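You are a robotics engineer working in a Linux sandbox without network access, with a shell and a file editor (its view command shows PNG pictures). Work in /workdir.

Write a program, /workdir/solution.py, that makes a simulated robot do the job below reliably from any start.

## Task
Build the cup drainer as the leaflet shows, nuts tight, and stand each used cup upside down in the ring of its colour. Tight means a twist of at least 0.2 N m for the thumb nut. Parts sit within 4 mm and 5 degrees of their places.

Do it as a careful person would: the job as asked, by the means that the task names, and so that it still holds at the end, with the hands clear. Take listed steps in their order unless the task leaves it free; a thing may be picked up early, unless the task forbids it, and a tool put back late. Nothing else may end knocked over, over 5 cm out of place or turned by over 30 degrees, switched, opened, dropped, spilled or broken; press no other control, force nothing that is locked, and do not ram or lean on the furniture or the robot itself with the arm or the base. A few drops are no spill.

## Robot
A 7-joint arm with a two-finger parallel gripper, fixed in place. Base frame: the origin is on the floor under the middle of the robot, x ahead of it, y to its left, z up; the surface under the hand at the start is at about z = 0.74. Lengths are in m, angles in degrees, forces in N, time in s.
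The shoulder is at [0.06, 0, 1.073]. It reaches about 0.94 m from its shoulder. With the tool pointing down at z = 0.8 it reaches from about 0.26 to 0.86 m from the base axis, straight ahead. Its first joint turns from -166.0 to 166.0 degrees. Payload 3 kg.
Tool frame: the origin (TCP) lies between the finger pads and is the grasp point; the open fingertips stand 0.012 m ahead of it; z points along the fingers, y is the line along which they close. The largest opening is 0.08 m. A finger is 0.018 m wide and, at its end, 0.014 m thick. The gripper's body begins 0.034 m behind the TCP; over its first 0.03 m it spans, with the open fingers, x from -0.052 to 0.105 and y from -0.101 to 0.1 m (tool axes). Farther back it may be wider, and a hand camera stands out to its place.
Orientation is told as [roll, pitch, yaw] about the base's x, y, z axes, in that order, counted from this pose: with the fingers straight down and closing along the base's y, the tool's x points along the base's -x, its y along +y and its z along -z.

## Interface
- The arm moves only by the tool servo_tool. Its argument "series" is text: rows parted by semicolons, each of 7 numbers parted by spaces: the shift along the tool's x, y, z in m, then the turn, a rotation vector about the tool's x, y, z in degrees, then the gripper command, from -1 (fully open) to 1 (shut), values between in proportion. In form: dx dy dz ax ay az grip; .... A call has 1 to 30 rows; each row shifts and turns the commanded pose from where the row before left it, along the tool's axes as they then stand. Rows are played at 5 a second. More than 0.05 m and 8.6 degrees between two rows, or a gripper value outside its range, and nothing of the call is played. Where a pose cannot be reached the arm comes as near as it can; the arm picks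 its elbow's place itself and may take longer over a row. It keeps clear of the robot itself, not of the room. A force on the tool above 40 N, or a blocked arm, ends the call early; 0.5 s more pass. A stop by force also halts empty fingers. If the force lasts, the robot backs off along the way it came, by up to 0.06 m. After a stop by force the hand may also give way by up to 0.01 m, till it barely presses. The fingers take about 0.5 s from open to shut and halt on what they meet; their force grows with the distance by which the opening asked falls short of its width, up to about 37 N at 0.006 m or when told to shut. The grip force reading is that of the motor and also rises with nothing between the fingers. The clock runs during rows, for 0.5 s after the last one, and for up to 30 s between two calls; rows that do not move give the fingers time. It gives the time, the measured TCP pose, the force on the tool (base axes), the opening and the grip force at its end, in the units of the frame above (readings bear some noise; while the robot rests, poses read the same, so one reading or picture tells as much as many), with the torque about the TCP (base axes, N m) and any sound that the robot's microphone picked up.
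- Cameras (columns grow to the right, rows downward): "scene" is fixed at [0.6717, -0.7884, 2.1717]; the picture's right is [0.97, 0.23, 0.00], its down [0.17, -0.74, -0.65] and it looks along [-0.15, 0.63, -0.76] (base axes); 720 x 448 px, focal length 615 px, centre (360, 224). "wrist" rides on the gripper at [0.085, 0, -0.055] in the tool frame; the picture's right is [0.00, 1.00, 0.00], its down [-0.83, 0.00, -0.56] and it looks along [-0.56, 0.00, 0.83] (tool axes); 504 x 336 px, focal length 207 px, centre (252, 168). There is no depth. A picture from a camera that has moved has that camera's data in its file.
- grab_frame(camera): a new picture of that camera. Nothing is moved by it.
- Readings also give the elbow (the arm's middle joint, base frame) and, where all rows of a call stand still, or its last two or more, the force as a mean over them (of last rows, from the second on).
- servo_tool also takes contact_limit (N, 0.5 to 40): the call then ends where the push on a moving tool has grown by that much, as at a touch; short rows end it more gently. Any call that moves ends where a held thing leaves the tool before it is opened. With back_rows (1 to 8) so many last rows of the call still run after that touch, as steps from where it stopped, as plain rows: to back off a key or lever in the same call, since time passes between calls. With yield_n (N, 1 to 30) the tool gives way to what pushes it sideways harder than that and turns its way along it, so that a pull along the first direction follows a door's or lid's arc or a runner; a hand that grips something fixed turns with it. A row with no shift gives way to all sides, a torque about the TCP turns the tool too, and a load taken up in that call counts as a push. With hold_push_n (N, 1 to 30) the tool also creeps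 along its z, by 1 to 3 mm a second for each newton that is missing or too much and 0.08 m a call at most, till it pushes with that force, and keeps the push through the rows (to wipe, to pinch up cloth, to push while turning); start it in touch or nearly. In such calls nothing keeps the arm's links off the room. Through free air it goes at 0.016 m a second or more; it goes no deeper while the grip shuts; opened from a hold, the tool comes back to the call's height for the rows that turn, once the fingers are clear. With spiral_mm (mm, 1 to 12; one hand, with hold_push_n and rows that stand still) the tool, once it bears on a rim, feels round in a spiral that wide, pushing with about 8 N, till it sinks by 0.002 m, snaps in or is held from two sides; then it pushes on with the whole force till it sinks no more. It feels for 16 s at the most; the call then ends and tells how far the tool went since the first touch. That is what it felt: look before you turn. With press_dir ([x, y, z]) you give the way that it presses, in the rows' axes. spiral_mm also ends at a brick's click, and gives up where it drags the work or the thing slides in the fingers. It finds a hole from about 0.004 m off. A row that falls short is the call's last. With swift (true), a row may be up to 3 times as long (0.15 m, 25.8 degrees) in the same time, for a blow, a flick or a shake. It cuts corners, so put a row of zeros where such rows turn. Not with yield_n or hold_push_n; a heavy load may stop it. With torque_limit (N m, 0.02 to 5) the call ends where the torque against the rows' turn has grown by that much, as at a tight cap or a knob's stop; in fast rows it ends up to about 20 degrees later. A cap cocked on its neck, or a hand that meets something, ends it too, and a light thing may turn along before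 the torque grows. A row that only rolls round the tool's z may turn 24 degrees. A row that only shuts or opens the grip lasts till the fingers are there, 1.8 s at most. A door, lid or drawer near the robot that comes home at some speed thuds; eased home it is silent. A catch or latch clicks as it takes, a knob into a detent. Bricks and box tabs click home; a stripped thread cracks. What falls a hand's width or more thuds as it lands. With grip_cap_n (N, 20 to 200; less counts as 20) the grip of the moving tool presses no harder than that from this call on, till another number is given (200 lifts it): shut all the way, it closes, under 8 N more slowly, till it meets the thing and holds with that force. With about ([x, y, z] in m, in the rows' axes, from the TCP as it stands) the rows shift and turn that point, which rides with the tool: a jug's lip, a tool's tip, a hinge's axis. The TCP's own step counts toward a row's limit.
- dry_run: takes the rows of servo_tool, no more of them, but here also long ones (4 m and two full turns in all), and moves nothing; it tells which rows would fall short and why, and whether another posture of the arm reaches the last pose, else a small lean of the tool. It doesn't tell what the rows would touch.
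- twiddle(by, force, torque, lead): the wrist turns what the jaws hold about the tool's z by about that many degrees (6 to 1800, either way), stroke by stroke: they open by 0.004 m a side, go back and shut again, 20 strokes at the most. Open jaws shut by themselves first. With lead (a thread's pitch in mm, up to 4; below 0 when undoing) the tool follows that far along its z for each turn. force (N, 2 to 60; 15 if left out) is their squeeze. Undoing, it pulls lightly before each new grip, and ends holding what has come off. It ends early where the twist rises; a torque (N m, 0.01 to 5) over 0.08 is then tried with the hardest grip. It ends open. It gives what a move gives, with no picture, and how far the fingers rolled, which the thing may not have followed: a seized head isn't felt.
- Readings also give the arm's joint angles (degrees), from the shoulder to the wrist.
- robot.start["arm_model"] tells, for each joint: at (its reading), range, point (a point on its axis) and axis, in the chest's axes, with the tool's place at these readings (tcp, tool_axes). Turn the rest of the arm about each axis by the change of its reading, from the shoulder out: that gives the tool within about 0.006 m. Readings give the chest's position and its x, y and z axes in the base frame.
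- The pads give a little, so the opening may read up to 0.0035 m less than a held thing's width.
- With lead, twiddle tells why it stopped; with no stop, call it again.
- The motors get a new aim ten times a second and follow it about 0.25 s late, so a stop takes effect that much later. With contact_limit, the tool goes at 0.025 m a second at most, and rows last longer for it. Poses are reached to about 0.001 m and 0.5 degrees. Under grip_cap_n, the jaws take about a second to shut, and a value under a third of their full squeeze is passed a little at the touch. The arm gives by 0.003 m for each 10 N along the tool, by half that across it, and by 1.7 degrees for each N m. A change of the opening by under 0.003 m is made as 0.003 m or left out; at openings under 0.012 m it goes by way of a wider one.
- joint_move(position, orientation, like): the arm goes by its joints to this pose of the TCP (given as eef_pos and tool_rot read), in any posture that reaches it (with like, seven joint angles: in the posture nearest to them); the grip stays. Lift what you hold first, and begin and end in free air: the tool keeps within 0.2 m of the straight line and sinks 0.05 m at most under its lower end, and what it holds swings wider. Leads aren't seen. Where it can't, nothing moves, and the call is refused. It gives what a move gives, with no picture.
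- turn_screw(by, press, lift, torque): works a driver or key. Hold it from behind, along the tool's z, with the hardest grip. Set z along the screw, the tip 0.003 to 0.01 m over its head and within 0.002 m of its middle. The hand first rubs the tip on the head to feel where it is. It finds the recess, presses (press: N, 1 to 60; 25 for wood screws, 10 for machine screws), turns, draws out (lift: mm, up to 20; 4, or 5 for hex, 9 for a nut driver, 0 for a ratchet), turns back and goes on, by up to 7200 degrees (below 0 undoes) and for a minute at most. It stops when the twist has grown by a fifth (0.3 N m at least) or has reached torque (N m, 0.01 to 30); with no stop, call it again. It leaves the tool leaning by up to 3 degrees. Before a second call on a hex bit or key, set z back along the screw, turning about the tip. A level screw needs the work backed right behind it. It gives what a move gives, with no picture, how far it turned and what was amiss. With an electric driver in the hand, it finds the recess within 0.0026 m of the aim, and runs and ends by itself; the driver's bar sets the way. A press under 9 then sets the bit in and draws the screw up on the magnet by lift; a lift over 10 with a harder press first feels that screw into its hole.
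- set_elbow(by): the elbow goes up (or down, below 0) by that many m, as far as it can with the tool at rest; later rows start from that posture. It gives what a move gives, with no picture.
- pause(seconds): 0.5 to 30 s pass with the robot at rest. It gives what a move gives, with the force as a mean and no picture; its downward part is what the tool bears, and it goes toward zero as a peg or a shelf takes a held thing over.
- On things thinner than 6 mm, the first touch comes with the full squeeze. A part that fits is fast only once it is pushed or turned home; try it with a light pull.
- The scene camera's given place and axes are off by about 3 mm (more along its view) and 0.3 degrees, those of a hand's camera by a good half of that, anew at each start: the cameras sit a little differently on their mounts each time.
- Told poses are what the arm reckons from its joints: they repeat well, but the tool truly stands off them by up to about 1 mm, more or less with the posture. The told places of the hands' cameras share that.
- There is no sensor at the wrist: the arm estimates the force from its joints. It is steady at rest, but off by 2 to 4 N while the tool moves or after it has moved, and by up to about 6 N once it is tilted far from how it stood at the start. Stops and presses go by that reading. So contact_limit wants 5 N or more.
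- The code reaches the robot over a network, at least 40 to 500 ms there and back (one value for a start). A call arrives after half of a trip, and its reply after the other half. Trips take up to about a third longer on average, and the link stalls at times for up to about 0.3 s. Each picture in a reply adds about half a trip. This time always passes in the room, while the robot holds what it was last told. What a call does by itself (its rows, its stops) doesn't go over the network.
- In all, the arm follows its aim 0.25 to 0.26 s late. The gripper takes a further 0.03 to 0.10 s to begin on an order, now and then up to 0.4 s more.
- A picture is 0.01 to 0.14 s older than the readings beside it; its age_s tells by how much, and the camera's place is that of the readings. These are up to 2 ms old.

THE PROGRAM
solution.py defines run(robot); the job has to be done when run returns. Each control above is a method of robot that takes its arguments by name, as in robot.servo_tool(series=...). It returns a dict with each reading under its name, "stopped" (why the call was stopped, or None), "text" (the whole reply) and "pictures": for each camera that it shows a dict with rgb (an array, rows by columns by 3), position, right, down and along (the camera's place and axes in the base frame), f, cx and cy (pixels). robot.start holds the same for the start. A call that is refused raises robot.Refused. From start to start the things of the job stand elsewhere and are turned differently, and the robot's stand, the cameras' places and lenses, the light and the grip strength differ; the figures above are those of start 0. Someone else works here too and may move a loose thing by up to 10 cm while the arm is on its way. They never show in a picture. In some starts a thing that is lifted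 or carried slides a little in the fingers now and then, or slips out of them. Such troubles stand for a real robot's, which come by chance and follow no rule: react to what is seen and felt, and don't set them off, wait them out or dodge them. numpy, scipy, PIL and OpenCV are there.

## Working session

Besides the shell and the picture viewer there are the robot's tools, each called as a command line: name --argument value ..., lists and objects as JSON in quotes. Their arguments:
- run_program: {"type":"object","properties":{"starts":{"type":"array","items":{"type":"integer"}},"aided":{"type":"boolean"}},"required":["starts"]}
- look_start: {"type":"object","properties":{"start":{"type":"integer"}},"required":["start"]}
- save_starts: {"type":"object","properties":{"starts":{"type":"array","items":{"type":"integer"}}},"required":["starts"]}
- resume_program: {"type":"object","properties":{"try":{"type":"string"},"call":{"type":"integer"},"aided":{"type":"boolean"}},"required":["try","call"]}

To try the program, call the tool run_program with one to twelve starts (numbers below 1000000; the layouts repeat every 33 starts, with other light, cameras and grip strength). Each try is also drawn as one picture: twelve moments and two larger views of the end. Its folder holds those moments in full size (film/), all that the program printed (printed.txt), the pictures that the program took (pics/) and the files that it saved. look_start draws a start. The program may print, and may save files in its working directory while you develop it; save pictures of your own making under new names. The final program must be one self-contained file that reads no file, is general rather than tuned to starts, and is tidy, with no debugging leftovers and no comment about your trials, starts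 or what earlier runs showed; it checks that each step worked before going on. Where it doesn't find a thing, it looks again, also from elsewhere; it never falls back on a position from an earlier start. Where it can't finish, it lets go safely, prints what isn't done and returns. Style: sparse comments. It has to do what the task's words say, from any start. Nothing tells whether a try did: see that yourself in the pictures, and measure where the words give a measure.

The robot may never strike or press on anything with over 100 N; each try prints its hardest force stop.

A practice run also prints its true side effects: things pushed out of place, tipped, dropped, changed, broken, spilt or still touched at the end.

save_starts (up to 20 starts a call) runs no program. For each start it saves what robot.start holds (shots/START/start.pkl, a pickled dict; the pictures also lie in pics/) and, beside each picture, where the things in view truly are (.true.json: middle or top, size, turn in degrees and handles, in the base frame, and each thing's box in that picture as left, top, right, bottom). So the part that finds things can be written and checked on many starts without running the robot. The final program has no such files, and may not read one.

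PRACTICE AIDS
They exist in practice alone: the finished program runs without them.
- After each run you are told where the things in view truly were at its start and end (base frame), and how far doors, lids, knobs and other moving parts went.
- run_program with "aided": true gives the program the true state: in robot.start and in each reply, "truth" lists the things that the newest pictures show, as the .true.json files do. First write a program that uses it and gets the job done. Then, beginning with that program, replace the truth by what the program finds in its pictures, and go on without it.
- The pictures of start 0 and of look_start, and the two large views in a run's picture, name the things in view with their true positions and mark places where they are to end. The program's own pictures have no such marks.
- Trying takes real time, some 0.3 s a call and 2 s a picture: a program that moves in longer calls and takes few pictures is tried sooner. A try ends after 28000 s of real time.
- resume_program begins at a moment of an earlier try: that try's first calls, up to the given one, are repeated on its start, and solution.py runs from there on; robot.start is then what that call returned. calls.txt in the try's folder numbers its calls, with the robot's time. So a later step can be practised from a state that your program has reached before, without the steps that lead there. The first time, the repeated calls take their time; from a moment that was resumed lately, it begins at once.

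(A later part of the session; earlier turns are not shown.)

```bash
cd /workdir; cat src/f_plan.py
```

```text
# ---------------------------------------------------------------- planning

BACK_OFF, HOVER = 0.055, 0.04
STATIONS = [(back, 0) for back in np.linspace(0, BACK_OFF, 4)] + [(BACK_OFF, HOVER)]
RESTAGING = 4.0
COLUMN = Solid(np.array([0.06, 0, 0.7]), np.eye(3), np.array([0.13, 0.13, 0.5]), 0.0)
MAST = Solid(np.array([-0.17, 0.17, 1.2]), np.eye(3), np.array([0.03, 0.03, 0.5]), 0.0)
FINGER = np.array([*((x, y, 0.009, 0.003) for x in (-0.006, 0.006) for y in (0.003, 0.011)),
                   (-0.003, 0.007, 0.001, 0.007), (0.003, 0.007, 0.001, 0.007),
                   (0, 0.01, -0.01, 0.01), (0, 0.012, -0.022, 0.0115), (0, 0.014, -0.032, 0.012)])
PALM = np.vstack([balls_at(patch([-0.011, 0, 0.011], np.linspace(-0.091, 0.091, 11), -0.044), 0.013),
                  balls_at(patch([0], np.linspace(-0.077, 0.077, 7), -0.066), 0.03),
                  balls_at(patch([0], np.linspace(-0.07, 0.07, 5), -0.092), 0.038),
                  [(-0.041, 0, z, 0.019) for z in (-0.056, -0.08)],
                  [(0.092, 0, -0.066, 0.027), (0.07, 0, -0.085, 0.02), (0.045, 0, -0.1, 0.02)],
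                  [(0, 0, z, 0.056) for z in (-0.13, -0.17, -0.21, -0.25)]])

# Rows of the offset along the wrist's axis, the share of the way to the elbow, and the radius.
FOREARM = np.array([(0, 0, 0.056), (0.045, 0, 0.052), (0.08, 0, 0.05), (0.08, 0.2, 0.048), (0.05, 0.4, 0.06),
                    (0, 0.45, 0.06), (0, 0.7, 0.075), (0, 1, 0.085)])


def hand_balls(width):
    finger = FINGER + [0, width / 2, 0, 0]
    return np.vstack([finger, finger * [1, -1, 1, 1], PALM])


def posed(balls, p, R):
    points = p[..., None, :] + balls[..., :3] @ np.swapaxes(R, -1, -2)
    return np.concatenate([points, np.broadcast_to(balls[..., 3:], (*points.shape[:-1], 1))], -1)


def headroom(balls):
    return (balls[..., 2] - balls[..., 3]).min(-1) - TABLE


def tool_pose(thing, hold, near):
    """The tool pose, nearest to the given axes, at which the held thing has this pose."""
    R = thing.axes @ hold.axes.T if thing.kind is HOPPER else alignment(near @ hold.axis, thing.axis) @ near
    return thing.centre - R @ hold.centre, R


@dataclass
class Holds:
    """Poses of a thing in the tool's axes, with the opening that lets it go and a cost for each."""
    poses: Thing
    openings: np.ndarray
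    costs: np.ndarray


def width_of(hold):
    """A round thing's diameter between the pads."""
    return 2 * hold.kind.radius(-dot(hold.centre, hold.axis))


def opening_for(hold):
    kind = hold.kind
    if kind is HOPPER:
        return 0.034 + 0 * hold.centre[..., 0]
    return np.minimum(0.08, 2 * kind.radius(0.012 - dot(hold.centre, hold.axis)) + 0.016)


@cache
def holds_of(kind):
    """The jaws close on the web between two of the hopper's rings, or across a round thing's axis."""
    if kind is HOPPER:
        side, yaw, lean = grid([-0.041, 0.041], [-90, 90], np.arange(-24, 25, 8))
        axes = tool(0, lean).transpose(0, 2, 1) @ turn(UP, yaw)
        poses = Thing(kind, -side[:, None] * axes[..., 0] - 0.001 * axes[..., 2], axes)
        return Holds(poses, opening_for(poses), np.abs(lean) / 12)
    rows = []
    for lean in range(-180, 180, 10):
        axes, upright = tool(0, lean).T, np.cos(np.radians(lean))
        ends = [np.sign(upright)] if abs(upright) > 0.3 else [0]
        for end in [-1, 0, 1] if kind is SPACER and abs(upright) < 0.55 else ends:
            along = end * max(0, kind.height / 2 - 0.015) * axes[:, 2]
            clear = [short for short in (0, 0.005, 0.009) if gaps(PALM, Thing(kind, short * UP - along, axes).solids()).min() > 0]
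            rows += [(short * UP - along, axes, (short / 0.007) ** 2) for short in clear[:3 if kind.foot < 0.02 else 1]]
    centres, axes, costs = map(np.array, zip(*rows))
    poses = Thing(kind, centres, axes)
    return Holds(poses, opening_for(poses), costs)


@dataclass
class Goal:
    """Where a thing is let go, in the axes of another; rise is the height at which it clears rod or ring."""
    pose: Thing
    on: str = "base"
    rise: float = 0.0
    drop: float = 0.0

    def over(self, bearer):
        return self.pose.carried_by(bearer.centre, bearer.axes)


def standing(kind, x, z, axis=UP):
    return Thing(kind, np.array([x, 0, z]), axes_about(axis))


RODS = (-ROD_X, ROD_X)
STEPS = [
    {"beaker": Goal(standing(BEAKER, 0, BEAKER.height / 2), rise=0.006)},
    {name: Goal(standing(SPACER, x, 0.085), rise=0.0855, drop=0.0475) for name, x in zip(("first spacer", "second spacer"), RODS)},
    {"hopper": Goal(standing(HOPPER, 0, PLATE_ON_SPACERS - BASE_TOP), rise=0.058)},
    {name: Goal(standing(NUT, x, 0.0165), "hopper", rise=0.009) for name, x in zip(("first nut", "second nut"), RODS)},
    {kind.name: Goal(standing(kind, RING_X[kind.colour], kind.height / 2, -UP), "hopper", rise=0.008) for kind in CUPS},
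]


def finished(base):
    """The poses of the parts in the finished drainer."""
    things = {"base": base}
    for step in STEPS:
        things.update({name: goal.over(things[goal.on]).shifted(-goal.drop * UP) for name, goal in step.items()})
    return {name: things[name] for name in PARTS}


@dataclass
class Access:
    """For each place and each hold, the best tool pose and posture, and their cost."""
    cost: np.ndarray
    p: np.ndarray
    R: np.ndarray
    q: np.ndarray

    def __getitem__(self, index):
        return Access(self.cost[index], self.p[index], self.R[index], self.q[index])


class Planner:
    """Chooses holds, resting places and paths that keep hand and arm clear of everything."""

    def __init__(self, chain, world):
        self.chain, self.world = chain, world
        self.variety = 0.0
        self.random = np.random.default_rng(0)

    def arm_balls(self, q):
        _, _, points, axes = self.chain.forward(q)
        elbow, wrist, (aside, share, radius) = points[:, 3:4], points[:, 4:5], FOREARM.T[..., None]
        return balls_at(wrist + aside * axes[:, 5:6] + share * (elbow - wrist), radius)

    def room(self, q, balls, solids):
        """The least distance of the arm, and of the balls that ride on the tool, from anything."""
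        riding = posed(balls, *self.chain.forward(q)[:2])
        everything = np.concatenate([riding, self.arm_balls(q)], 1)
        return np.min([gaps(everything, solids + [MAST]).min(1), headroom(everything), gaps(riding, [COLUMN]).min(1)], 0)

    def access(self, places, holds, solids, rise=0.0):
        """The empty hand comes and goes along its fingers; the laden one goes straight up and down."""
        shape = len(places.centre), len(holds.costs)
        spins = [0] if places.kind is HOPPER else np.arange(0, 360, 10 if shape[0] == 1 else 20)
        place, hold, spin = grid(range(shape[0]), range(shape[1]), spins)
        R = places.axes[place] @ turn(UP, spin) @ holds.poses.axes[hold].transpose(0, 2, 1)
        p = places.centre[place] - np.einsum("nij,nj->ni", R, holds.poses.centre[hold])
        tilt, roll = angle(R[..., 2], -UP), np.abs(angle(R[..., 1], UP) - 90)
        keep = np.flatnonzero((tilt < (76 if shape[1] == 1 else 71)) & (roll < (32 if shape[0] == 1 else 5)))
        hands, gap = np.array([hand_balls(width) for width in holds.openings]), np.ones(len(p))
        for back, up in STATIONS + [(0, up) for up in np.arange(0.025, rise + 0.04, 0.025)]:
            balls = posed(hands[hold[keep]], p[keep] - back * R[keep, :, 2] + up * UP, R[keep])
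            gap[keep] = np.minimum(gap[keep], gaps(balls, solids + [COLUMN], 0.025).min(1))
            keep = keep[(gap[keep] > 0.001) & (headroom(balls) > 0.0019)]
        cost = np.full(len(p), np.inf)
        q = np.zeros((len(p), 7))
        if len(keep):
            q[keep], reached = self.chain.solve(p[keep], R[keep])
            strain = self.chain.strain(q[keep])
            for offset in (HOVER * UP - BACK_OFF * R[keep, :, 2], (rise + 0.04) * UP):
                raised, also = self.chain.solve(p[keep] + offset, R[keep], q[keep])
                reached, strain = reached & also, np.maximum(strain, self.chain.strain(raised))
            arm = self.arm_balls(q[keep])
            arm_gap = np.minimum(gaps(arm, solids).min(1), headroom(arm))
            total = strain + (tilt[keep] / (12 if rise else 40)) ** 2 + (tilt[keep] / 55) ** 8 + (roll[keep] / 15) ** 2
            total += 5 * np.exp(-gap[keep] / 0.005) + 5 * np.exp(-np.maximum(arm_gap, 0) / 0.01)
            total += self.variety * self.random.random(len(keep)) ** 0.3
            if rise and places.kind in CUPS:
                # The hold is least sure along the tool's x, and a cup stands best when it is off along the plate's axes.
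                total += 3 * np.sin(np.radians(2 * spin[keep])) ** 2
            cost[keep] = np.where(reached & (arm_gap > 0.002), total, np.inf)
        best = cost.reshape(*shape, -1).argmin(2) + len(spins) * np.arange(shape[0] * shape[1]).reshape(shape)
        return Access(cost, p, R, q)[best]

    def tight_access(self, thing, solids):
        """Breeds holds on a round thing, skewed ones too, and postures with a swung elbow, for the most room to get at it.
        Returns that room, the hold and the access."""
        kind, chain, random = thing.kind, self.chain, self.random
        spans = np.array([180, 180, {SPACER: 25, NUT: 8}.get(kind, 4), max(0, kind.height / 2 - 0.013), 0.003, 0.005])
        genes = random.uniform(-1, 1, (20000, 6))
        seeds = random.uniform(-1, 1, (len(genes), 7)) * [0, 0, 70, 0, 60, 0, 0]
        for generation, spread in enumerate(np.geomspace(0.2, 0.02, 12)):
            spin, lean, skew, along, aside, short = (genes * spans).T
            axes = tool(0, lean).transpose(0, 2, 1) @ turn(X, skew)
            holds = Thing(kind, np.stack([aside, 0 * aside, short + 0.005], 1) - along[:, None] * axes[..., 2], axes)
            R = thing.axes @ turn(UP, spin) @ axes.transpose(0, 2, 1)
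            p = thing.centre - np.einsum("nij,nj->ni", R, holds.centre)
            hand = posed(hand_balls(opening_for(holds).max()), p, R)
            room = np.minimum(gaps(hand[:, -len(PALM):], thing.solids()).min(1) + 0.005, 4 * headroom(hand))
            keep = np.argsort(-room)[:3000]
            for back, up in STATIONS + [(0, 0.03)]:
                moved = hand[keep] + np.c_[up * UP - back * R[keep, :, 2], 0 * keep][:, None]
                room[keep] = np.minimum(room[keep], gaps(moved, solids + [COLUMN], 0.012).min(1))
            keep = keep[np.argsort(-room[keep])[:1200]]
            seed = seeds[keep] + (0 if generation else chain.first_guess(p[keep], R[keep]))
            q = chain.solve(p[keep], R[keep], np.clip(seed, chain.low, chain.high))[0]
            at, reached_axes = chain.forward(q)[:2]
            arm = self.arm_balls(q)
            room = np.min([room[keep], gaps(arm, solids).min(1), headroom(arm)], 0)
            room -= 2 * np.maximum(0, norm(at - p[keep]) + 0.2 * norm(reached_axes - R[keep]).max(1) - 0.0005)
            order = np.argsort(0.001 * (chain.strain(q) + norm(genes[keep, 2:] + [0, 0, 0, 1]) ** 2 / 2) - room)
            best = keep[order[0]]
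            result = room[order[0]], holds[best], Access(0.0, p[best], R[best], q[order[0]])
            parents, change = np.repeat(order[:100], 12), spread * (np.arange(1200) % 12 > 0)[:, None]
            genes = genes[keep[parents]] + change * [0.4, 0.4, 3, 3, 3, 3] * random.normal(size=(1200, 6))
            genes[:, 2:] = np.clip(genes[:, 2:], -1, 1)
            seeds = q[parents] + change * [0, 0, 200, 0, 0, 0, 0] * random.normal(size=(1200, 7))
        return result

    def effort(self, thing, solids, rise=0.0):
        """The cost of the best hold on a thing in this pose."""
        holds = holds_of(thing.kind)
        return min(99, (self.access(thing[None], holds, solids, rise).cost + holds.costs).min())

    def resting_places(self, kind, solids):
        """Stable poses in the roomiest spots of the table, and a cost for each."""
        world = self.world
        spots = world.base.point(patch(np.arange(-0.3, 0.63, 0.02), np.arange(-0.2, 0.3, 0.02), TABLE - BASE_TOP))
        room = np.minimum(gaps(balls_at(spots + 0.02 * UP, 0), solids, 0.13), world.inside(spots) + 0.01)
        on_mailer = (norm(spots[:, None] - world.mailer) < 0.03).any(1)
        costs = 20 * (0.13 - room) + 1.2 * on_mailer + (np.abs(norm(spots[:, :2]) - 0.6) / 0.2) ** 4
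        if kind is HOPPER:
            axes = turn(UP, np.arange(0, 360, 15.0))
        else:
            lying = np.sqrt(1 - kind.lying_rise ** 2) * heading(np.arange(0, 360, 20.0)) + kind.lying_rise * UP
            axes = axes_about(np.vstack([UP, -UP, lying]))
        heights = PLATE_ON_TABLE - TABLE + 0 * axes[:, 2, 2] if kind is HOPPER else kind.depth(axes[:, 2, 2])
        rows = []
        for _ in range(9):
            spot = np.argmin(costs)
            for turned, height in zip(axes, heights):
                balls = Thing(kind, spots[spot] + height * UP, turned).balls()
                margin = world.inside(balls[:, :3]).min()
                rolling = (abs(turned[2, 2]) < 0.9) * (100 * max(0, 0.06 - margin) + 3 * (kind is SPACER))
                if gaps(balls, solids).min() > 0.015 and margin > 0.035:
                    rows.append((spots[spot] + height * UP, turned, costs[spot] + rolling))
            costs[norm(spots - spots[spot]) < 0.07] = 1e3
        if not rows:
            raise Trouble("there is no room on the table")
        centres, axes, costs = map(np.array, zip(*rows))
        return Thing(kind, centres, axes), costs

    def destination(self, name, goal, holds, before, regrip=False):
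        """The best of the holds, given their costs so far, and where to go with it: to the goal,
        or to a resting place from which another hold leads on. With no goal, any resting place does."""
        solids, usual = self.world.solids(name), holds_of(PARTS[name])

        def cost_at_goal(some):
            return self.access(goal.over(self.world.things[goal.on])[None], some, solids, goal.rise).cost[0]

        direct = before + (cost_at_goal(holds) if goal and not regrip else np.inf)
        if direct.min() < before.min() + RESTAGING + 1:
            return np.argmin(direct), goal
        later = solids + [solid for other, thing in finished(self.world.base).items() if other != name for solid in thing.solids()]
        places, place_costs = self.resting_places(PARTS[name], later)
        there = self.access(places, usual, later).cost
        onward = place_costs + RESTAGING + (there + usual.costs).min(1)
        if goal:
            final, onward = cost_at_goal(usual), np.full(len(place_costs), np.inf)
            for _ in range(3):
                by_hold = np.minimum(final, (there + onward[:, None]).min(0))
                onward = place_costs + RESTAGING + (there + usual.costs + by_hold).min(1)
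        staged = before + (there if holds is usual else self.access(places, holds, solids).cost) + onward[:, None]
        if min(direct.min(), staged.min()) == np.inf:
            raise Trouble(f"there is no way to put the {name} down")
        if direct.min() <= staged.min():
            return np.argmin(direct), goal
        place, hold = np.unravel_index(np.argmin(staged), staged.shape)
        return hold, Goal(places[place].seen_from(self.world.base.centre, self.world.base.axes))

    def ways_out(self, p, R, q, balls, solids, must=False):
        """Straight lines from a pose into free air, the roomiest at least if one must: their costs, ends and postures."""
        up, out = grid([0.03, 0.06, 0.1, 0.15, 0.21, 0.28], [0, -0.6, 0.6])
        ends = p + np.vstack([0 * UP, up[:, None] * (UP + out[:, None] * unit(p * [1, 1, 0])), -np.outer([0.06, 0.12], R[:, 2])])
        postures, reached = self.chain.solve(ends, np.tile(R, (len(ends), 1, 1)), np.tile(q, (len(ends), 1)))
        room = np.array([self.room(np.linspace(postures[0], end, 16), balls, solids) for end in postures])
        good = reached & (room[:, -1] > 0.02)
        good &= room.min(1) > min(room[0, 0], 0.008, room[good].min(1).max(initial=-1) if must else 1) - 0.002
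        return [(1.5 * norm(end - p) - 0.5 * (end - p)[2], end, posture) for end, posture in zip(ends[good], postures[good])]

    def path(self, start, end, balls, solids, laden):
        """The end of a line out from the start, the postures to swing through, and the start of a line in."""
        outs, ins = self.ways_out(*start, balls, solids, must=True), self.ways_out(*end, balls, solids)
        options = [(a[0] + b[0] + bend / 60, a, b, bend) for a in outs for b in ins for bend in (0, 8, 16, 28)]
        best = np.inf, None
        for cost, (_, out, first), (_, into, last), bend in sorted(options, key=lambda option: option[0]):
            if cost > best[0]:
                break
            n = int(np.radians(np.abs(last - first)) @ [0.7, 0.7, 0.4, 0.5, 0.25, 0.25, 0.15] / 0.025) + 6
            share = np.linspace(0, 1, n)[:, None]
            postures = first + share * (last - first) - bend * (1 - np.abs(2 * share - 1)) * np.eye(7)[1]
            if self.room(postures, balls, solids).min() > 0.018:
                if laden:
                    cost += 3 * max(0, 0.03 - self.world.inside(self.chain.forward(postures)[0]).min())
                best = min(best, (cost, (out, postures, into, bend)), key=lambda option: option[0])
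        if best[1] is None:
            raise Trouble("there is no free path")
        return best[1]

    def viewpoint(self, point, yaw, distance, balls, solids):
        """A tool pose and posture from which the hand camera sees the point, if possible looking along the yaw."""
        turned, tilt, farther = grid([0, -15, 15, -30, 30, -60, 60, -90, 90, 135, -135, 180], [-20, -5, 10, 25], [0, 0.05, 0.1])
        R = tool(yaw + turned, tilt)
        eyes = point - (distance + farther)[:, None] * (R @ CAMERA_LOOK)
        p = eyes - R @ CAMERA_AT
        q, reached = self.chain.solve(p, R)
        cost = self.chain.strain(q) + np.abs(turned) / 30 + (tilt + 20) / 20 + 20 * farther
        cost += self.variety * self.random.random(len(cost))
        cost += [4 * hidden(point, eye, solids) for eye in eyes]
        cost[~reached | (self.room(q, balls, solids) < 0.025)] = np.inf
        best = np.argmin(cost)
        if cost[best] == np.inf:
            raise Trouble("there is no place to look from")
        return p[best], R[best], q[best]
```

```bash
cd /workdir; cat src/g_job.py
```

```text
# ---------------------------------------------------------------- the job

SURVEY = [(-0.15, 0), (0.0, -80), (0.1, 0), (0.15, 80), (0.38, 0)]
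WIDE_SURVEY = SURVEY + [(0.6, 0), (0.3, 180), (-0.1, 180)]
ROUND_THE_MAST = np.array([(65, -50, 75, 110), (75, -70, 45, 85), (72, -70, -5, 88), (45, -50, -5, 105), (45, -20, 0, 125)])
NUDGES = np.vstack([0 * UP, circle(0 * UP, 0.0018, 4)])
CUP_SQUEEZE = 7.0
NUT_TIGHT_AT = PLATE_ON_SPACERS + NUT.collar + NUT.height / 2


class Job:
    def __init__(self, robot):
        self.robot = robot
        self.arm = Arm(robot)
        self.world = World()
        self.planner = Planner(self.arm.chain, self.world)
        self.mount = np.zeros(6)
        self.views = {}
        self.held, self.hold, self.misses = None, None, 0
        self.placed = {}
        self.unexplored = []
        self.rechecked = set()

    # ---- moving

    def riding(self):
        hand = hand_balls(self.arm.width)
        return np.vstack([hand, self.hold.balls()]) if self.held else hand

    def obstacles(self):
        return self.world.solids(self.held) + self.unexplored

    def move(self, p, R=None):
        arm, R = self.arm, self.arm.aim_R if R is None else R
        stopped = arm.line(p, R)
        if not stopped and norm(arm.p - p) > 0.002:
            arm.aim, arm.aim_R = arm.p, arm.R
            stopped = arm.line(p, R)
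        if stopped or norm(arm.p - p) > 0.005:
            raise Trouble(stopped or "the hand fell short of its aim")

    def travel(self, p, R, q):
        arm = self.arm
        out, postures, into, bend = self.planner.path((arm.aim, arm.aim_R, arm.q), (p, R, q), self.riding(),
                                                      self.obstacles(), bool(self.held))
        if norm(out - arm.aim) > 0.001:
            self.move(out)
        legs = int(np.abs(postures[-1] - postures[0]).max() // 70) + 1
        cuts = np.linspace(0, len(postures) - 1, legs + (legs % 2 if bend else 0) + 1).round().astype(int)
        for first, last in zip(cuts, cuts[1:]):
            ps, Rs = arm.chain.forward(postures[first:last + 1])[:2]
            if last == cuts[-1]:
                ps[-1], Rs[-1] = into, R
            stopped = arm.swing(ps, Rs, postures[last])
            if stopped:
                raise Trouble(stopped)
        if norm(into - p) > 0.001 or norm(arm.p - p) > 0.002:
            self.move(p, R)

    def clear_mast(self):
        """An arm that is hooked behind the robot's mast is stood up and brought round it."""
        arm = self.arm
        if gaps(self.planner.arm_balls(arm.q[None]), [MAST]).min() > 0:
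            return
        for posture in ROUND_THE_MAST:
            q = np.r_[posture, 0, 75, arm.q[6]]
            stopped = arm.swing(*arm.chain.forward(q[None])[:2], q)
            if stopped:
                raise Trouble(stopped)

    def back_off(self):
        self.arm.line(self.arm.aim - BACK_OFF * self.arm.aim_R[:, 2])

    # ---- looking

    def look(self):
        arm = self.arm
        arm.wait(1)
        picture = self.robot.grab_frame(camera="wrist")["pictures"]["wrist"]
        if self.held:
            self.world.things[self.held] = self.hold.carried_by(arm.p, arm.R)
        return HandView(picture, self.mount, arm.p, arm.R, arm.width)

    def tour(self, stations, distance):
        """Pictures of the given points along the given bearings, as far as the arm gets there."""
        views = []
        for point, yaw in stations:
            try:
                self.travel(*self.planner.viewpoint(point, yaw, distance, self.riding(), self.obstacles()))
                views.append(self.look())
            except Trouble as trouble:
                print("No view:", trouble)
        if not views:
            raise Trouble("there is no place to look from")
        return views

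    def look_round(self, point, yaws):
        ahead = bearing(self.world.base.axes[:, 1])
        return self.tour([(point, ahead + yaw) for yaw in yaws], 0.3)

    def overview(self, stations):
        base = self.world.base
        return self.tour([(base.point([x, -0.03, -0.02]), bearing(base.axes[:, 1]) + yaw) for x, yaw in stations], 0.4)

    def survey(self):
        world, scene_mount = self.world, np.zeros(6)
        views = [View(self.robot.start["pictures"]["scene"], scene_mount)]
        self.unexplored = [Solid(0.85 * UP, np.eye(3), np.array([2, 2, 0.17]))]
        bearings = [0, 45, -45, 90, -90]
        while not world.find_base(views):
            if not bearings:
                raise Trouble("the drainer's base was not found")
            yaw = bearings.pop(0)
            views += self.tour([(0.6 * heading(yaw) + TABLE * UP, yaw)], 0.45)
        base = world.base
        self.unexplored = [Solid(base.point([0, y, 0]), base.axes, np.array([2, 0.5, top])) for y, top in ((0, 0.15), (0.68, 0.26))]
        views += self.overview(SURVEY)
        world.find_base(views, (self.mount, scene_mount))
        world.find_surroundings(views)
        missing = [name for name in PARTS if not self.find(name, views)]
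        if missing:
            views += self.overview(WIDE_SURVEY[len(SURVEY):])
            for name in missing:
                self.find(name, views)
        self.unexplored = []

    def find(self, name, views, near=None, least=FOUND):
        found = self.world.find(name, views, near, least)
        if found:
            self.views[name] = views
        return found

    def search(self, name):
        """Looks for a thing about its last place, then all over the table."""
        self.arm.jaws(0.08)
        if name in self.world.things:
            last = self.world.things[name].centre
            near = last * [1, 1, 0] + (self.world.floor(name, last) + 0.03) * UP
            views = self.look_round(near, (0, -70, 70))
            for other in self.loose():
                if other != name and self.moved(other, views):
                    self.find(other, views, self.world.things[other].centre)
            if self.find(name, views, near):
                return
        views = self.overview(WIDE_SURVEY)
        if not any(self.find(name, views, least=least) for least in (FOUND, GLIMPSED)):
            self.world.things.pop(name, None)
            raise Trouble(f"the {name} was not found")

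    def moved(self, name, views):
        world = self.world
        fit, shown = world.evidence(name, views, slack=0.003)
        return shown > (0.15 if name == "hopper" else 0.35) and fit < 0.35 and agreement(world.things[name], views, world.solids(name)) < 0.3

    def watch(self, name):
        """Looks closely at the thing to be taken; if it or a neighbour has moved, finds it again."""
        world, view = self.world, self.look()
        moved = {other: world.things[other].centre for other in self.loose() if other not in self.rechecked
                 and norm(world.things[other].centre - self.arm.p) < 0.28 and self.moved(other, [view])}
        if moved:
            self.back_off()
            for other, last in moved.items():
                self.search(other)
                if norm(world.things[other].centre - last) < 0.006:
                    self.rechecked.add(other)
            raise Trouble(f"not where it was: {', '.join(moved)}")
        views = self.views[name][-5:] + [view]
        thing, alone = world.fit(name, views), world.refit(name, [view])
        better = world.merit(name, [view], alone) > max(SEEN, world.merit(name, [view], thing) + 0.2)
        if better and norm(alone.centre - thing.centre) > 0.003:
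            views, thing = [view], alone
        self.views[name], world.things[name] = views, thing
        if thing.kind is NUT:
            world.things[name] = world.with_collar(name, views)

    def watch_hold(self, closely=False):
        """Measures how the held thing sits in the fingers."""
        world, arm, view = self.world, self.arm, self.look()
        self.check_grip()
        cup = self.hold.kind in CUPS
        thing = world.fit_in_hand(self.held, view.narrowed(arm.width / width_of(self.hold)) if cup else view, arm.R)
        if cup and closely:
            thing = world.with_side_tilt(self.held, view.narrowed((arm.width - 0.0015) / width_of(self.hold)), thing, arm.p, arm.R)
        world.things[self.held], self.hold = thing, thing.seen_from(arm.p, arm.R)
        return view

    # ---- taking

    def check_grip(self):
        """If the fingers have lost their thing, finds it again."""
        arm, name, kind = self.arm, self.held, self.hold.kind
        low, high = (0.012, 0.028) if kind is HOPPER else (2 * kind.foot - 0.006, 2 * (kind.top + kind.lip) + 0.003)
        if low < arm.width < high and arm.squeeze > 1.5:
            return
        self.held = None
        arm.jaws(opening_for(self.hold))
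        self.back_off()
        self.search(name)
        raise Trouble(f"the {name} is not in the fingers")

    def grasp_pose(self, name, hold, R):
        p, R = tool_pose(self.world.things[name], hold, R)
        return p + max(0, 0.002 - headroom(posed(hand_balls(self.arm.width), p, R))) * UP, R

    def approach(self, name, hold, access):
        """Brings the open fingers round the thing."""
        arm = self.arm
        arm.jaws(opening_for(hold))
        self.travel(access.p - BACK_OFF * access.R[:, 2] + HOVER * UP, access.R, access.q)
        self.watch(name)
        p, R = self.grasp_pose(name, hold, access.R)
        if norm(p - access.p) > 0.006 or angle(R[:, 2], access.R[:, 2]) > 6:
            raise Trouble(f"the {name} lies differently")
        self.move(p - BACK_OFF * R[:, 2], R)
        arm.line(p, contact_limit=8)
        if norm(arm.p - p) > 0.004:
            self.back_off()
            self.search(name)
            raise Trouble(f"the fingers met something on the way to the {name}")
        self.watch(name)
        p, R = self.grasp_pose(name, hold, R)
        if norm(p - arm.aim) > 0.008 or angle(R[:, 2], arm.aim_R[:, 2]) > 10:
            self.back_off()
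            raise Trouble(f"the {name} lies differently")
        if norm(p - arm.aim) > 0.0015:
            arm.line(p, R, contact_limit=8)

    def grip_gently(self, hold):
        """Dents a cup by a few millimetres in one slow stroke: less is unsteady, and more would crack it."""
        arm = self.arm
        dent = np.interp(-dot(hold.centre, hold.axis), [0, 0.02, 0.027, 0.029], [0.003, 0.0046, 0.0046, 0.003])
        for more in (0, 0.0016):
            arm.jaws(opening_for(hold), grip_cap_n=20)
            arm.jaws(width_of(hold) - dent - more)
            arm.wait()
            if arm.squeeze > CUP_SQUEEZE:
                return

    def take(self, name, hold, access, lift):
        arm = self.arm
        self.approach(name, hold, access)
        seen = self.world.things[name].seen_from(arm.p, arm.R)
        if hold.kind in CUPS:
            self.grip_gently(seen)
        else:
            arm.shut()
        self.hold = seen.shifted((hold.centre - seen.centre) * Y).carried_by(0, alignment(seen.axis, seen.axis * [1, 0, 1]))
        self.held, self.misses = name, 0
        self.rechecked.clear()
        self.check_grip()
        self.move(arm.aim + lift * UP)

    def fetch(self, name, goal):
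        """Takes a thing in a hold that leads to its goal or, with no goal, to a resting place."""
        world, kind = self.world, PARTS[name]
        thing, holds = world.things[name], holds_of(kind)
        ends = [thing, thing.flipped()] if kind is SPACER else [thing]
        takes = [self.planner.access(end[None], holds, world.solids(name))[0] for end in ends]
        costs = np.array([take.cost for take in takes])
        if costs.min() == np.inf:
            return self.fetch_from_tight_spot(name)
        hold = self.planner.destination(name, goal, holds, costs.min(0) + holds.costs)[0]
        end = np.argmin(costs[:, hold])
        world.things[name] = ends[end]
        rods = world.base.point(patch(RODS, [0], 0))
        on_rod = kind in (SPACER, HOPPER) and norm((thing.balls()[:, None, :3] - rods)[..., :2]).min() < 0.022
        lowest = thing.centre[2] - (0.042 if kind is HOPPER else kind.depth(thing.axis[2]))
        self.take(name, holds.poses[hold], takes[end][hold], max(0.03, (ROD_TOP + 0.015 - lowest) * on_rod))

    def fetch_from_tight_spot(self, name):
        """Takes a thing that no usual hold gets at, or first a part that is in the way."""
        world, planner = self.world, self.planner
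        for ignored in [] if name == "hopper" else [[], self.movable(name)]:
            room, hold, access = planner.tight_access(world.things[name], world.solids(name, *ignored))
            if room > 0.003:
                hands = [posed(hand_balls(opening_for(hold)), access.p - back * access.R[:, 2] + up * UP, access.R) for back, up in STATIONS]
                swept = np.vstack([*hands, *planner.arm_balls(access.q[None])])
                in_the_way = [other for other in ignored if gaps(swept, world.things[other].solids()).min() < room]
                return self.fetch(in_the_way[0], None) if in_the_way else self.take(name, hold, access, 0.03)
        self.search(name)
        raise Trouble(f"the {name} is out of the hand's reach")

    def movable(self, name):
        return [other for other in self.loose() if other != name and self.effort(other) < 99]

    def loose(self):
        return [name for name in PARTS if name in self.world.things and name not in self.placed]

    def effort(self, name, *without):
        if name not in self.world.things:
            return 99
        return self.planner.effort(self.world.things[name], self.world.solids(name, *without))

    def blocker(self, name, goal):
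        """A loose part that has to go before this one can be taken and put, if there is one."""
        world, others = self.world, [other for other in self.loose() if other != name]

        def cost(*without):
            if goal is None:
                return self.effort(name, *without)
            place = goal.over(world.things[goal.on])
            seat = place.shifted(-goal.drop * UP).balls()
            taken = any(gaps(seat, world.things[other].solids()).min() < 0.001 for other in others if other not in without)
            return self.effort(name, *without) + self.planner.effort(place, world.solids(name, *without), goal.rise) + 99 * taken

        if cost() < cost(*others) + RESTAGING:
            return None
        centre = world.things[name].centre
        return min(self.movable(name), key=lambda other: cost(other) + 20 * norm(world.things[other].centre - centre), default=None)

    def shut_in(self, step):
        """A loose part that would be hard to take once this step is done, if there is one."""
        world, loose = self.world, self.loose()
        built = [solid for name in step for solid in finished(world.base)[name].solids()]
        for name in loose:
            later = self.planner.effort(world.things[name], world.solids(*loose) + built)
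            if name not in step and later > min(90, self.effort(name, *loose) + 2):
                return name
        return None

    # ---- putting

    def single_hold(self):
        hold = self.hold
        across = unit(np.cross(Y, hold.axis))
        poses = (hold if hold.kind is HOPPER else replace(hold, axes=np.array([across, np.cross(hold.axis, across), hold.axis]).T))[None]
        return Holds(poses, opening_for(poses), np.zeros(1))

    def deliver(self, goal):
        """Puts the held thing at its goal or, where this hold can't do that, down on the way."""
        self.watch_hold()
        self.misses += 1
        if self.misses > 6:
            return self.set_down()
        self.put(self.planner.destination(self.held, goal if self.misses < 6 else None, self.single_hold(), np.zeros(1), self.misses > 3)[1])

    def put(self, goal):
        arm, world, name = self.arm, self.world, self.held
        access = self.planner.access(goal.over(world.things[goal.on])[None], self.single_hold(), world.solids(name), goal.rise)[0, 0]
        if access.cost == np.inf:
            raise Trouble(f"the {name} cannot be put there in this hold")
        self.travel(access.p + (goal.rise + 0.02) * UP, access.R, access.q)
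        for nudge in NUDGES:
            view = self.watch_hold(closely=goal.rise > 0)
            place = goal.over(world.sighted(goal.on, view) if goal.rise else world.base)
            p, R = tool_pose(place, self.hold, access.R)
            if norm(p - access.p) > 0.012 or angle(R[:, 2], access.R[:, 2]) > 10:
                raise Trouble(f"the {name} has slid in the fingers")
            self.move(p + nudge + (goal.rise + 0.007) * UP, R)
            if self.lower(p + nudge, goal):
                return self.let_go(place.shifted(-goal.drop * UP))
            self.move(p + (goal.rise + 0.02) * UP)
        self.misses += 3
        raise Trouble(f"the {name} does not go into its place")

    def lower(self, p, goal):
        """Lowers the held thing till it bears; tells whether it got past the top of its rod or ring."""
        arm, kind = self.arm, self.hold.kind
        allowed = 0.5 * goal.rise if goal.drop else 0.004 if goal.rise else 0.008
        if kind in CUPS:
            arm.line(p - 0.002 * UP, step=0.002, contact_limit=5)
        else:
            arm.line(p - (0 if goal.drop else 0.005) * UP, contact_limit=6)
            if goal.rise and arm.p[2] - p[2] > allowed:
                arm.feel_down()
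        self.check_grip()
        if kind in CUPS and goal.rise:
            self.watch_hold()
            return self.in_place(self.held, goal)
        return arm.p[2] - p[2] < allowed

    def let_go(self, place):
        world, name = self.world, self.held
        self.held = None
        self.arm.jaws(opening_for(self.hold))
        self.arm.wait()
        world.things[name] = place
        self.back_off()
        self.move(self.arm.aim + HOVER * UP)
        self.views[name] = [self.look()]
        if not world.confirm(name, self.views[name], place):
            self.search(name)

    def set_down(self):
        """Lowers the held thing on to whatever is under it, and lets go."""
        arm = self.arm
        if not arm.line(arm.aim - headroom(posed(self.riding(), arm.aim, arm.aim_R)) * UP, step=0.004, contact_limit=6):
            arm.line(arm.aim - 0.004 * UP, step=0.002, contact_limit=5)
        self.let_go(self.hold.carried_by(arm.p, arm.R))

    # ---- the nuts

    def tighten(self, name, goal):
        """Spins the nut down, then turns it home in the hardest grip."""
        arm, world = self.arm, self.world
        seat = goal.over(world.things["hopper"]).centre * [1, 1, 0] + NUT_TIGHT_AT * UP
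        R = tool(bearing(world.base.axes[:, 0]) + np.array([0, 180]))
        q, reached = arm.chain.solve(np.tile(seat + 0.05 * UP, (2, 1)), R)
        best = np.argmin(np.abs(q[:, 6] + 90) + 1e3 * ~reached)
        R, q = R[best], q[best]
        arm.jaws(0.042)
        self.travel(seat + 0.05 * UP, R, q)
        tight = False
        for _ in range(7):
            self.move(seat + 0.0145 * UP, R)
            stopped = arm.twiddle(by=720, lead=1.25, force=40, torque=0.3)
            arm.jaws(0.042)
            self.move(seat + 0.0145 * UP, turn(UP, (arm.q[6] - q[6]) / 2) @ arm.R)
            self.move(seat + 0.0145 * UP, R)
            tight = "torque" in (stopped or "") and self.turn_home(seat + 0.007 * UP, R)
            if tight:
                break
        self.move(seat + 0.05 * UP, R)
        self.views[name] = [self.look()]
        world.confirm(name, self.views[name], Thing(NUT, seat, np.eye(3)))
        if not tight:
            self.search(name)
            raise Trouble(f"the {name} has not come tight")

    def turn_home(self, p, R):
        arm = self.arm
        arm.line(p, turn(UP, 30) @ R, contact_limit=8)
        arm.shut()
        gripped = abs(arm.width - 2 * NUT.foot) < 0.004
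        stopped = arm.line(arm.aim, turn(UP, -30) @ R, turn_step=2.5, torque_limit=0.35)
        arm.jaws(0.042)
        return gripped and "torque" in (stopped or "")

    # ---- the steps

    def in_place(self, name, goal):
        thing, place = self.world.things[name], goal.over(self.world.things[goal.on])
        off = thing.centre - place.centre + goal.drop * UP
        if thing.kind is NUT:
            return norm(off[:2]) < 0.005 and -0.011 < off[2] < 0.006 and thing.tilt < 20
        skew = angle(thing.axes[:, 0], place.axes[:, 0]) if thing.kind is HOPPER else 0
        tilt = min(thing.tilt, 180 - thing.tilt) if thing.kind is SPACER else angle(thing.axis, place.axis)
        return norm(off[:2]) < 0.004 and abs(off[2]) < 0.004 and max(tilt, skew) < 4.5

    def advance(self, name, goal):
        """Does the next thing that brings a part to its goal or, with no goal, out of the way."""
        if self.held == name:
            self.deliver(goal)
            return goal is None
        if self.held:
            self.deliver(None)
        elif name not in self.world.things:
            self.search(name)
        elif goal and self.in_place(name, goal):
            if PARTS[name] is NUT:
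                self.tighten(name, goal)
            self.placed[name] = goal
            return True
        else:
            blocker = self.blocker(name, goal)
            self.fetch(*((blocker, None) if blocker else (name, goal)))
        return False

    def bring(self, name, goal):
        failures = 0
        for _ in range(30):
            self.planner.variety = 0.7 * max(0, failures - 1)
            try:
                if self.advance(name, goal):
                    return
            except Trouble as trouble:
                print("Retrying:", trouble)
                failures += 1 if name in self.world.things else 3
            if failures > 7 and not self.held:
                return

    def inspect(self):
        """Looks the drainer over; what is not in its place is to be done again."""
        world = self.world
        views = self.look_round(world.base.point([0, 0, 0.09]), (-50, 50))
        for name, goal in list(self.placed.items()):
            if world.evidence(name, views)[1] < 0.8:
                continue
            del self.placed[name]
            if not (world.confirm(name, views, world.things[name]) and self.in_place(name, goal)):
                self.search(name)
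            if self.in_place(name, goal):
                self.placed[name] = goal

    def do_step(self, step):
        """Places the step's parts, the easiest first."""
        for _ in range(4):
            name = self.shut_in(step)
            if name is None:
                break
            self.bring(name, None)
        waiting = [name for name in step if name not in self.placed]
        while waiting:
            name = min(waiting, key=self.effort)
            waiting.remove(name)
            self.bring(name, step[name])
        return all(name in self.placed for name in step)

    def build(self):
        self.clear_mast()
        self.survey()
        setbacks = 0
        while setbacks < 4:
            step = next((step for step in STEPS if not all(name in self.placed for name in step)), None)
            if step is None:
                return
            before = len(self.placed)
            try:
                done = self.do_step(step)
                self.inspect()
            except Trouble as trouble:
                print("Retrying:", trouble)
                done = False
            setbacks += not done or len(self.placed) <= before


def run(robot):
    job = Job(robot)
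    try:
        job.build()
        if job.held:
            job.set_down()
    except Trouble as trouble:
        print("Stopped:", trouble)
    undone = [name for step in STEPS for name in step if name not in job.placed]
    print("Not done: " + ", ".join(undone) if undone else "The drainer is built and the cups stand in their rings.")
```

```bash
cd /workdir; cat src/c_view.py src/e_world.py
```

```text
# ---------------------------------------------------------------- pictures

def ramp(x, zero, one):
    return np.clip((x - zero) / (one - zero), 0, 1)


def colour_maps(rgb):
    """How well each pixel fits each material, with the table's green as the reference."""
    light = np.log(cv2.GaussianBlur(rgb, (0, 0), 0.6) + 4)
    chroma = light[..., [0, 2]] - light[..., [1]]
    green, level = np.array([-0.19, -0.2]), np.log(140)
    for reach in (0.16, 0.12, 0.08):
        near = norm(chroma[::3, ::3] - green) < reach
        if near.mean() > 0.02:
            green, level = np.median(chroma[::3, ::3][near], 0), np.median(light[::3, ::3, 1][near])
    red, blue = np.moveaxis(chroma - green - [0.17, 0.16], -1, 0)
    bright, tint = light.max(2) - level, np.hypot(red, blue)
    maps = {
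        "table": ramp(np.hypot(red + 0.17, blue + 0.16), 0.13, 0.07) * ramp(bright, -1.0, -0.7),
        "black": ramp(bright, -0.35, -0.65) * ramp(tint, 0.36, 0.2)
        * np.maximum(ramp(red + blue, -0.3, -0.16), ramp(bright, -0.8, -1.1)),
        "grey": ramp(tint, 0.15, 0.07) * ramp(bright, -0.85, -0.55),
        "white": ramp(tint, 0.2, 0.1) * ramp(bright, -0.25, 0.1),
        "wood": ramp(red, 0.04, 0.12) * ramp(red, 0.62, 0.45) * ramp(blue, -0.1, -0.2) * ramp(bright, -0.8, -0.5),
        "red": ramp(red, 0.4, 0.6) * ramp(blue + 0.2 * red, -0.05, 0.05),
        "orange": ramp(red, 0.3, 0.55) * ramp(blue + 0.2 * red, 0, -0.12),
        "teal": ramp(red - blue, -0.12, -0.35) * ramp(red, -0.15, -0.3),
        "green": ramp(blue - red, -0.08, -0.22) * ramp(blue, -0.22, -0.36) * ramp(red, 0.05, -0.08),
    }
    return {name: m.astype(np.float32) for name, m in maps.items()}


class View:
    """A picture with its camera; mount is the correction of the camera's told pose."""

    def __init__(self, picture, mount):
        rgb = np.asarray(picture["rgb"], np.float32)
        self.rgb = cv2.GaussianBlur(rgb, (0, 0), 0.7)
        self.f, self.middle = picture["f"], np.array([picture["cx"], picture["cy"]]) - 0.5
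        self.told_at = np.array(picture["position"])
        left, _, right = np.linalg.svd(np.array([picture[k] for k in ("right", "down", "along")]).T)
        self.told_axes = left @ right
        self.mount = mount
        self.scale = np.ones(2)
        self.open = np.zeros(self.rgb.shape[:2], np.float32)
        self.open[2:-2, 2:-2] = 1
        self.maps = colour_maps(rgb)

    @property
    def at(self):
        return self.told_at + self.told_axes @ self.mount[:3]

    @property
    def axes(self):
        return self.told_axes @ Rotation.from_rotvec(self.mount[3:]).as_matrix()

    def pixels(self, points):
        local = (points - self.at) @ self.axes
        depth = local[..., 2:]
        return np.where(depth > 0.01, self.middle + self.f * self.scale * local[..., :2] / np.maximum(depth, 0.01), -1e4)

    @staticmethod
    def sample(image, pixels):
        return map_coordinates(image, [pixels[..., 1], pixels[..., 0]], order=1)

    def colour(self, name, points):
        return self.sample(self.maps[name], self.pixels(points))

    def without(self, colour, things):
        """The view with the colour blotted out where these round things account for it."""
        view = copy(self)
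        view.maps = {**self.maps, colour: self.maps[colour].copy()}
        for thing in things:
            pixels = self.pixels(outline(thing, self.at, 8)[0])
            if np.abs(pixels).max() < 2000:
                cv2.fillConvexPoly(view.maps[colour], cv2.convexHull(np.rint(pixels).astype(np.int32)), 0)
        return view


class HandView(View):
    """The hand camera's picture, placed by the tool's pose and with the fingers left out."""

    def __init__(self, picture, mount, p, R, width):
        super().__init__(picture, mount)
        self.told_at = p + R @ CAMERA_AT
        for side in (-1, 1):
            for spans in (([-0.011, 0.011], [-0.001, 0.016], [0.012, -0.008]), ([-0.013, 0.013], [0.004, 0.03], [-0.006, -0.05])):
                x, y, z = grid(*spans)
                corners = self.pixels(p + np.stack([x, side * (y + width / 2), z], 1) @ R.T)
                cv2.fillConvexPoly(self.open, cv2.convexHull(np.rint(corners).astype(np.int32)), 0)
        self.maps = {name: m * self.open for name, m in self.maps.items()}

    def narrowed(self, share):
        """The view as it applies to a thing that the fingers squeeze to this share of its width."""
        view = copy(self)
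        view.scale = np.array([min(share, 1), 1])
        return view


# ---------------------------------------------------------------- what is known of the table

PARTS = {"hopper": HOPPER, **{kind.name: kind for kind in CUPS}, "beaker": BEAKER,
         "first spacer": SPACER, "second spacer": SPACER, "first nut": NUT, "second nut": NUT}
SEEN, GLIMPSED, FOUND = 0.4, 0.48, 0.58


def upright_if_nearly(thing):
    """A small fitted tilt is taken for noise."""
    pole = UP * np.sign(thing.axis[2])
    if angle(thing.axis, pole) > {NUT: 7, HOPPER: 1.5}.get(thing.kind, 4):
        return thing
    return replace(thing, axes=alignment(thing.axis, pole) @ thing.axes)


def alignment(a, b):
    return turn(np.cross(a, b), angle(a, b))


class World:
    """The poses of the things, by name, and the table's extent in the axes of the drainer's base."""

    def __init__(self):
        self.things = {}
        self.table = None
        self.mailer = np.zeros((0, 3))

    @property
    def base(self):
        return self.things["base"]

    def solids(self, *without):
        solids = [solid for name, thing in self.things.items() if name not in without for solid in thing.solids()]
        if self.table is not None:
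            solids.append(Solid(self.base.point([0, self.table[1, 1] + 0.5, 0]), self.base.axes, np.array([2, 0.5, 2])))
        return solids

    def inside(self, points):
        """How far within the table's edges the points lie."""
        local = self.base.local(points)[..., :2]
        return np.minimum(local - self.table[0], self.table[1] - local).min(-1)

    def evidence(self, name, views, thing=None, slack=0.0):
        return evidence(thing or self.things[name], views, self.solids(name), slack)

    def find_base(self, views, mounts=()):
        base = best_flat(BASE, views, showing("wood", views, BASE_TOP, 0.2), np.arange(0, 180, 6.0))
        if base is None or evidence(base, views, [])[0] < SEEN:
            return False
        if dot(base.axes[:, 1], base.centre) < 0:
            base.axes = base.axes * [-1, -1, 1]
        self.things["base"] = refine(base, views, [], [0.005, 0.005, 0.0003], [0.05, 0.05, 2], mounts=mounts)
        return True

    def find_surroundings(self, views):
        base, xs, ys = self.base, np.arange(-1.0, 1.0, 0.01), np.arange(-0.5, 0.8, 0.01)
        cells = patch(xs, ys, TABLE - BASE_TOP)

        def area(colour):
            seen = np.max([view.colour(colour, base.point(cells)) for view in views if isinstance(view, HandView)], 0) > 0.6
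            return cells[cv2.morphologyEx(seen.reshape(len(xs), -1).astype(np.uint8), cv2.MORPH_OPEN, np.ones((4, 4))).ravel() > 0]

        self.table = np.percentile(area("table")[:, :2], [0.3, 99.7], 0)
        self.mailer = base.point(area("red"))
        points = showing("wood", views, TABLE + 0.01, 0.4)
        points = points[(gaps(balls_at(points, 0.01), base.solids()) > 0) & (self.inside(points) > 0)]
        board = best_flat(PEG_BOARD, views, points - 0.01 * UP, np.arange(0, 180, 8.0))
        if board and evidence(board, views, [])[0] > 0.3:
            board.axes = board.axes * ([1, 1, 1] if dot(board.axes[:, 0], board.centre) > 0 else [-1, -1, 1])
            self.things["peg board"] = board
        points = base.point(patch(np.arange(-0.9, 0.9, 0.02), np.arange(0.08, 0.4, 0.012), TABLE - BASE_TOP))
        for name in ("first leaflet", "second leaflet"):
            self.things[name] = best_flat(LEAFLET, views, points, bearing(base.axes[:, 0]) + np.arange(-24, 25, 4.0))
            points = points[norm(points - self.things[name].centre) > 0.38]

    def fit(self, name, views, thing=None):
        """The pose close to the given or known one that fits the views best."""
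        thing, solids = thing or self.things[name], self.solids(name)
        twist = 2 if thing.kind is HOPPER else 6
        return upright_if_nearly(refine(thing, views, solids, [0.005, 0.005, 0.002], [twist, twist, 8]))

    def merit(self, name, views, thing):
        return (self.evidence(name, views, thing)[0] + 2 * agreement(thing, views, self.solids(name))) / 3

    def refit(self, name, views, thing=None):
        """Like fit, for a pose that may be a finger's width off."""
        thing = thing or self.things[name]
        twist = [2, 2, 4] if thing.kind is HOPPER else [8, 8, 12]
        near, far = (self.fit(name, views, start) for start in (thing, align(thing, views, [0.009, 0.009, 0.002], twist)))
        return far if self.merit(name, views, far) > self.merit(name, views, near) + 0.1 else near

    def confirm(self, name, views, expected):
        """Notes the expected pose, slightly corrected, and tells whether the views bear it out."""
        kept = refine(expected, views, self.solids(name), [0.0007, 0.0007, 0.0003], [0.2, 0.2, 2], reaches=(2.5, 1.5))
        self.things[name] = kept
        return self.merit(name, views, kept) > max(SEEN, self.merit(name, views, self.refit(name, views, expected)) - 0.15)

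    def floor(self, name, point):
        """The height of the surface under a point."""
        heights = np.arange(point[2], TABLE, -0.0005)
        under = gaps(balls_at(point * [1, 1, 0] + heights[:, None] * UP, 0), self.solids(name)) < 0
        return heights[under][0] if under.any() else TABLE

    def with_collar(self, name, views):
        """The nut with its collar on the right side: told by its height if it lies flat, else by its outline."""
        nut = self.things[name]
        if abs(nut.axis[2]) > 0.9:
            height = nut.centre[2] - self.floor(name, nut.centre)
            collar_up = abs(nut.axis[2]) > 0.999 and height < (NUT.height + NUT.collar) / 2
            return nut.flipped() if collar_up == (nut.axis[2] > 0) else nut
        votes = []
        for way in (nut, nut.flipped()):
            points = way.point(circle(-(NUT.height + NUT.collar) / 2 * UP, 0.007, 12))
            votes.append(sum(dot(view.colour("black", points) - 0.5, ~hidden(points + 0.04 * unit(points - view.at), view.at, nut.solids()))
                             for view in views))
        return nut.flipped() if votes[1] > votes[0] else nut

    def sighted(self, name, view):
        """Where base or hopper seem to be in this one view, which shares the arm's error at this posture."""
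        return refine(self.things[name], [view], self.solids(name), [0.001, 0.001, 0.0004], [0.01, 0.01, 0.15], reaches=(3, 2, 1.5))

    def fit_in_hand(self, name, view, R):
        """The held thing's pose; that it has slid or pivoted between the pads needs good evidence."""
        thing = self.things[name]
        starts = [thing] + [align(thing, [view], [0.004, 0.0003, 0.004], [1, pivot, 1], R) for pivot in (1, 12)]

        def worth(pose):
            merit = self.merit(name, [view], pose)
            change = 0.1 + 10 * norm(pose.centre - thing.centre) + 0.012 * angle(pose.axis, thing.axis)
            return merit if pose is thing else (merit - change) * (merit > GLIMPSED)

        return max([thing] + [refine(start, [view], [], [0.002, 0.001, 0.002], [1.5, 3, 1.5], R) for start in starts], key=worth)

    def with_side_tilt(self, name, view, cup, p, R):
        """The pose of a held cup, which may hang askew between the pads and whose outline looks a little too far off."""
        starts = [cup.seen_from(p, R).carried_by(p, R @ turn(X, tilt)) for tilt in (-3, 0, 3)]
        fits = [refine(start, [view], [], [0.001, 0.0005, 0.001], [2, 1, 1], R) for start in starts]
        return max(fits, key=lambda fit: self.merit(name, [view], fit)).shifted(0.0008 * R[:, 0])

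    def find(self, name, views, near=None, least=FOUND):
        """Searches the table, or the surroundings of a point; the pose is noted if the thing is found."""
        kind, solids = PARTS[name], self.solids(name)
        bulky = [solid for solid in solids if solid.half[0] > 0.005]
        if kind is HOPPER:
            guesses = [best_flat(HOPPER, views, showing("teal", views, z + 0.007, 0.05) - 0.007 * UP, np.arange(0, 360, 8.0))
                       for z in (PLATE_ON_TABLE, PLATE_ON_TABLE + 0.02, PLATE_ON_SPACERS, PLATE_ON_SPACERS + 0.05)]
        else:
            alike = [thing for other, thing in self.things.items() if other != name and thing.kind.colour == kind.colour]
            rest = [view.without(kind.colour, alike) for view in views]
            guesses = round_candidates(kind, rest, self.possible_centres(kind, rest, solids, bulky, near))
        best = 0.0
        for guess in filter(None, guesses + [self.things.get(name)]):
            thing = self.refit(name, views, guess)
            fit, shown = self.merit(name, views, thing), evidence(thing, views, solids)[1]
            score = (fit - 0.3) * shown * (1.1 if thing.tilt < 1 else 1.0)
            if fit > least and shown > 0.9 and score > best and gaps(balls_at(thing.centre, 0), bulky) > 0:
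                best, self.things[name] = score, thing
        return best > 0

    def possible_centres(self, kind, views, solids, bulky, near):
        """Points of the kind's colour that lie a little above the table or a solid."""
        step, least = min(0.01, 0.55 * kind.foot), min(kind.foot, kind.height / 2)
        low, high = self.table if near is None else self.base.local(near)[:2] + [[-0.14], [0.14]]
        level = self.base.point(patch(np.arange(low[0], high[0], step), np.arange(low[1], high[1], step), 0))
        level = level[(norm(level[:, :2]) < 1.1) & (self.inside(level) > -0.01)]
        points = np.vstack([level + (z - BASE_TOP) * UP for z in np.arange(TABLE + least, 0.93, step)])
        points = points[sum(view.colour(kind.colour, points) for view in views) > 0.7]
        beneath = balls_at(points - kind.height / 2 * UP, 0)
        borne = np.minimum(gaps(beneath, solids), beneath[:, 2] - TABLE) < 0.012
        return points[borne & (gaps(balls_at(points, 0.6 * least), bulky) > 0)]
```

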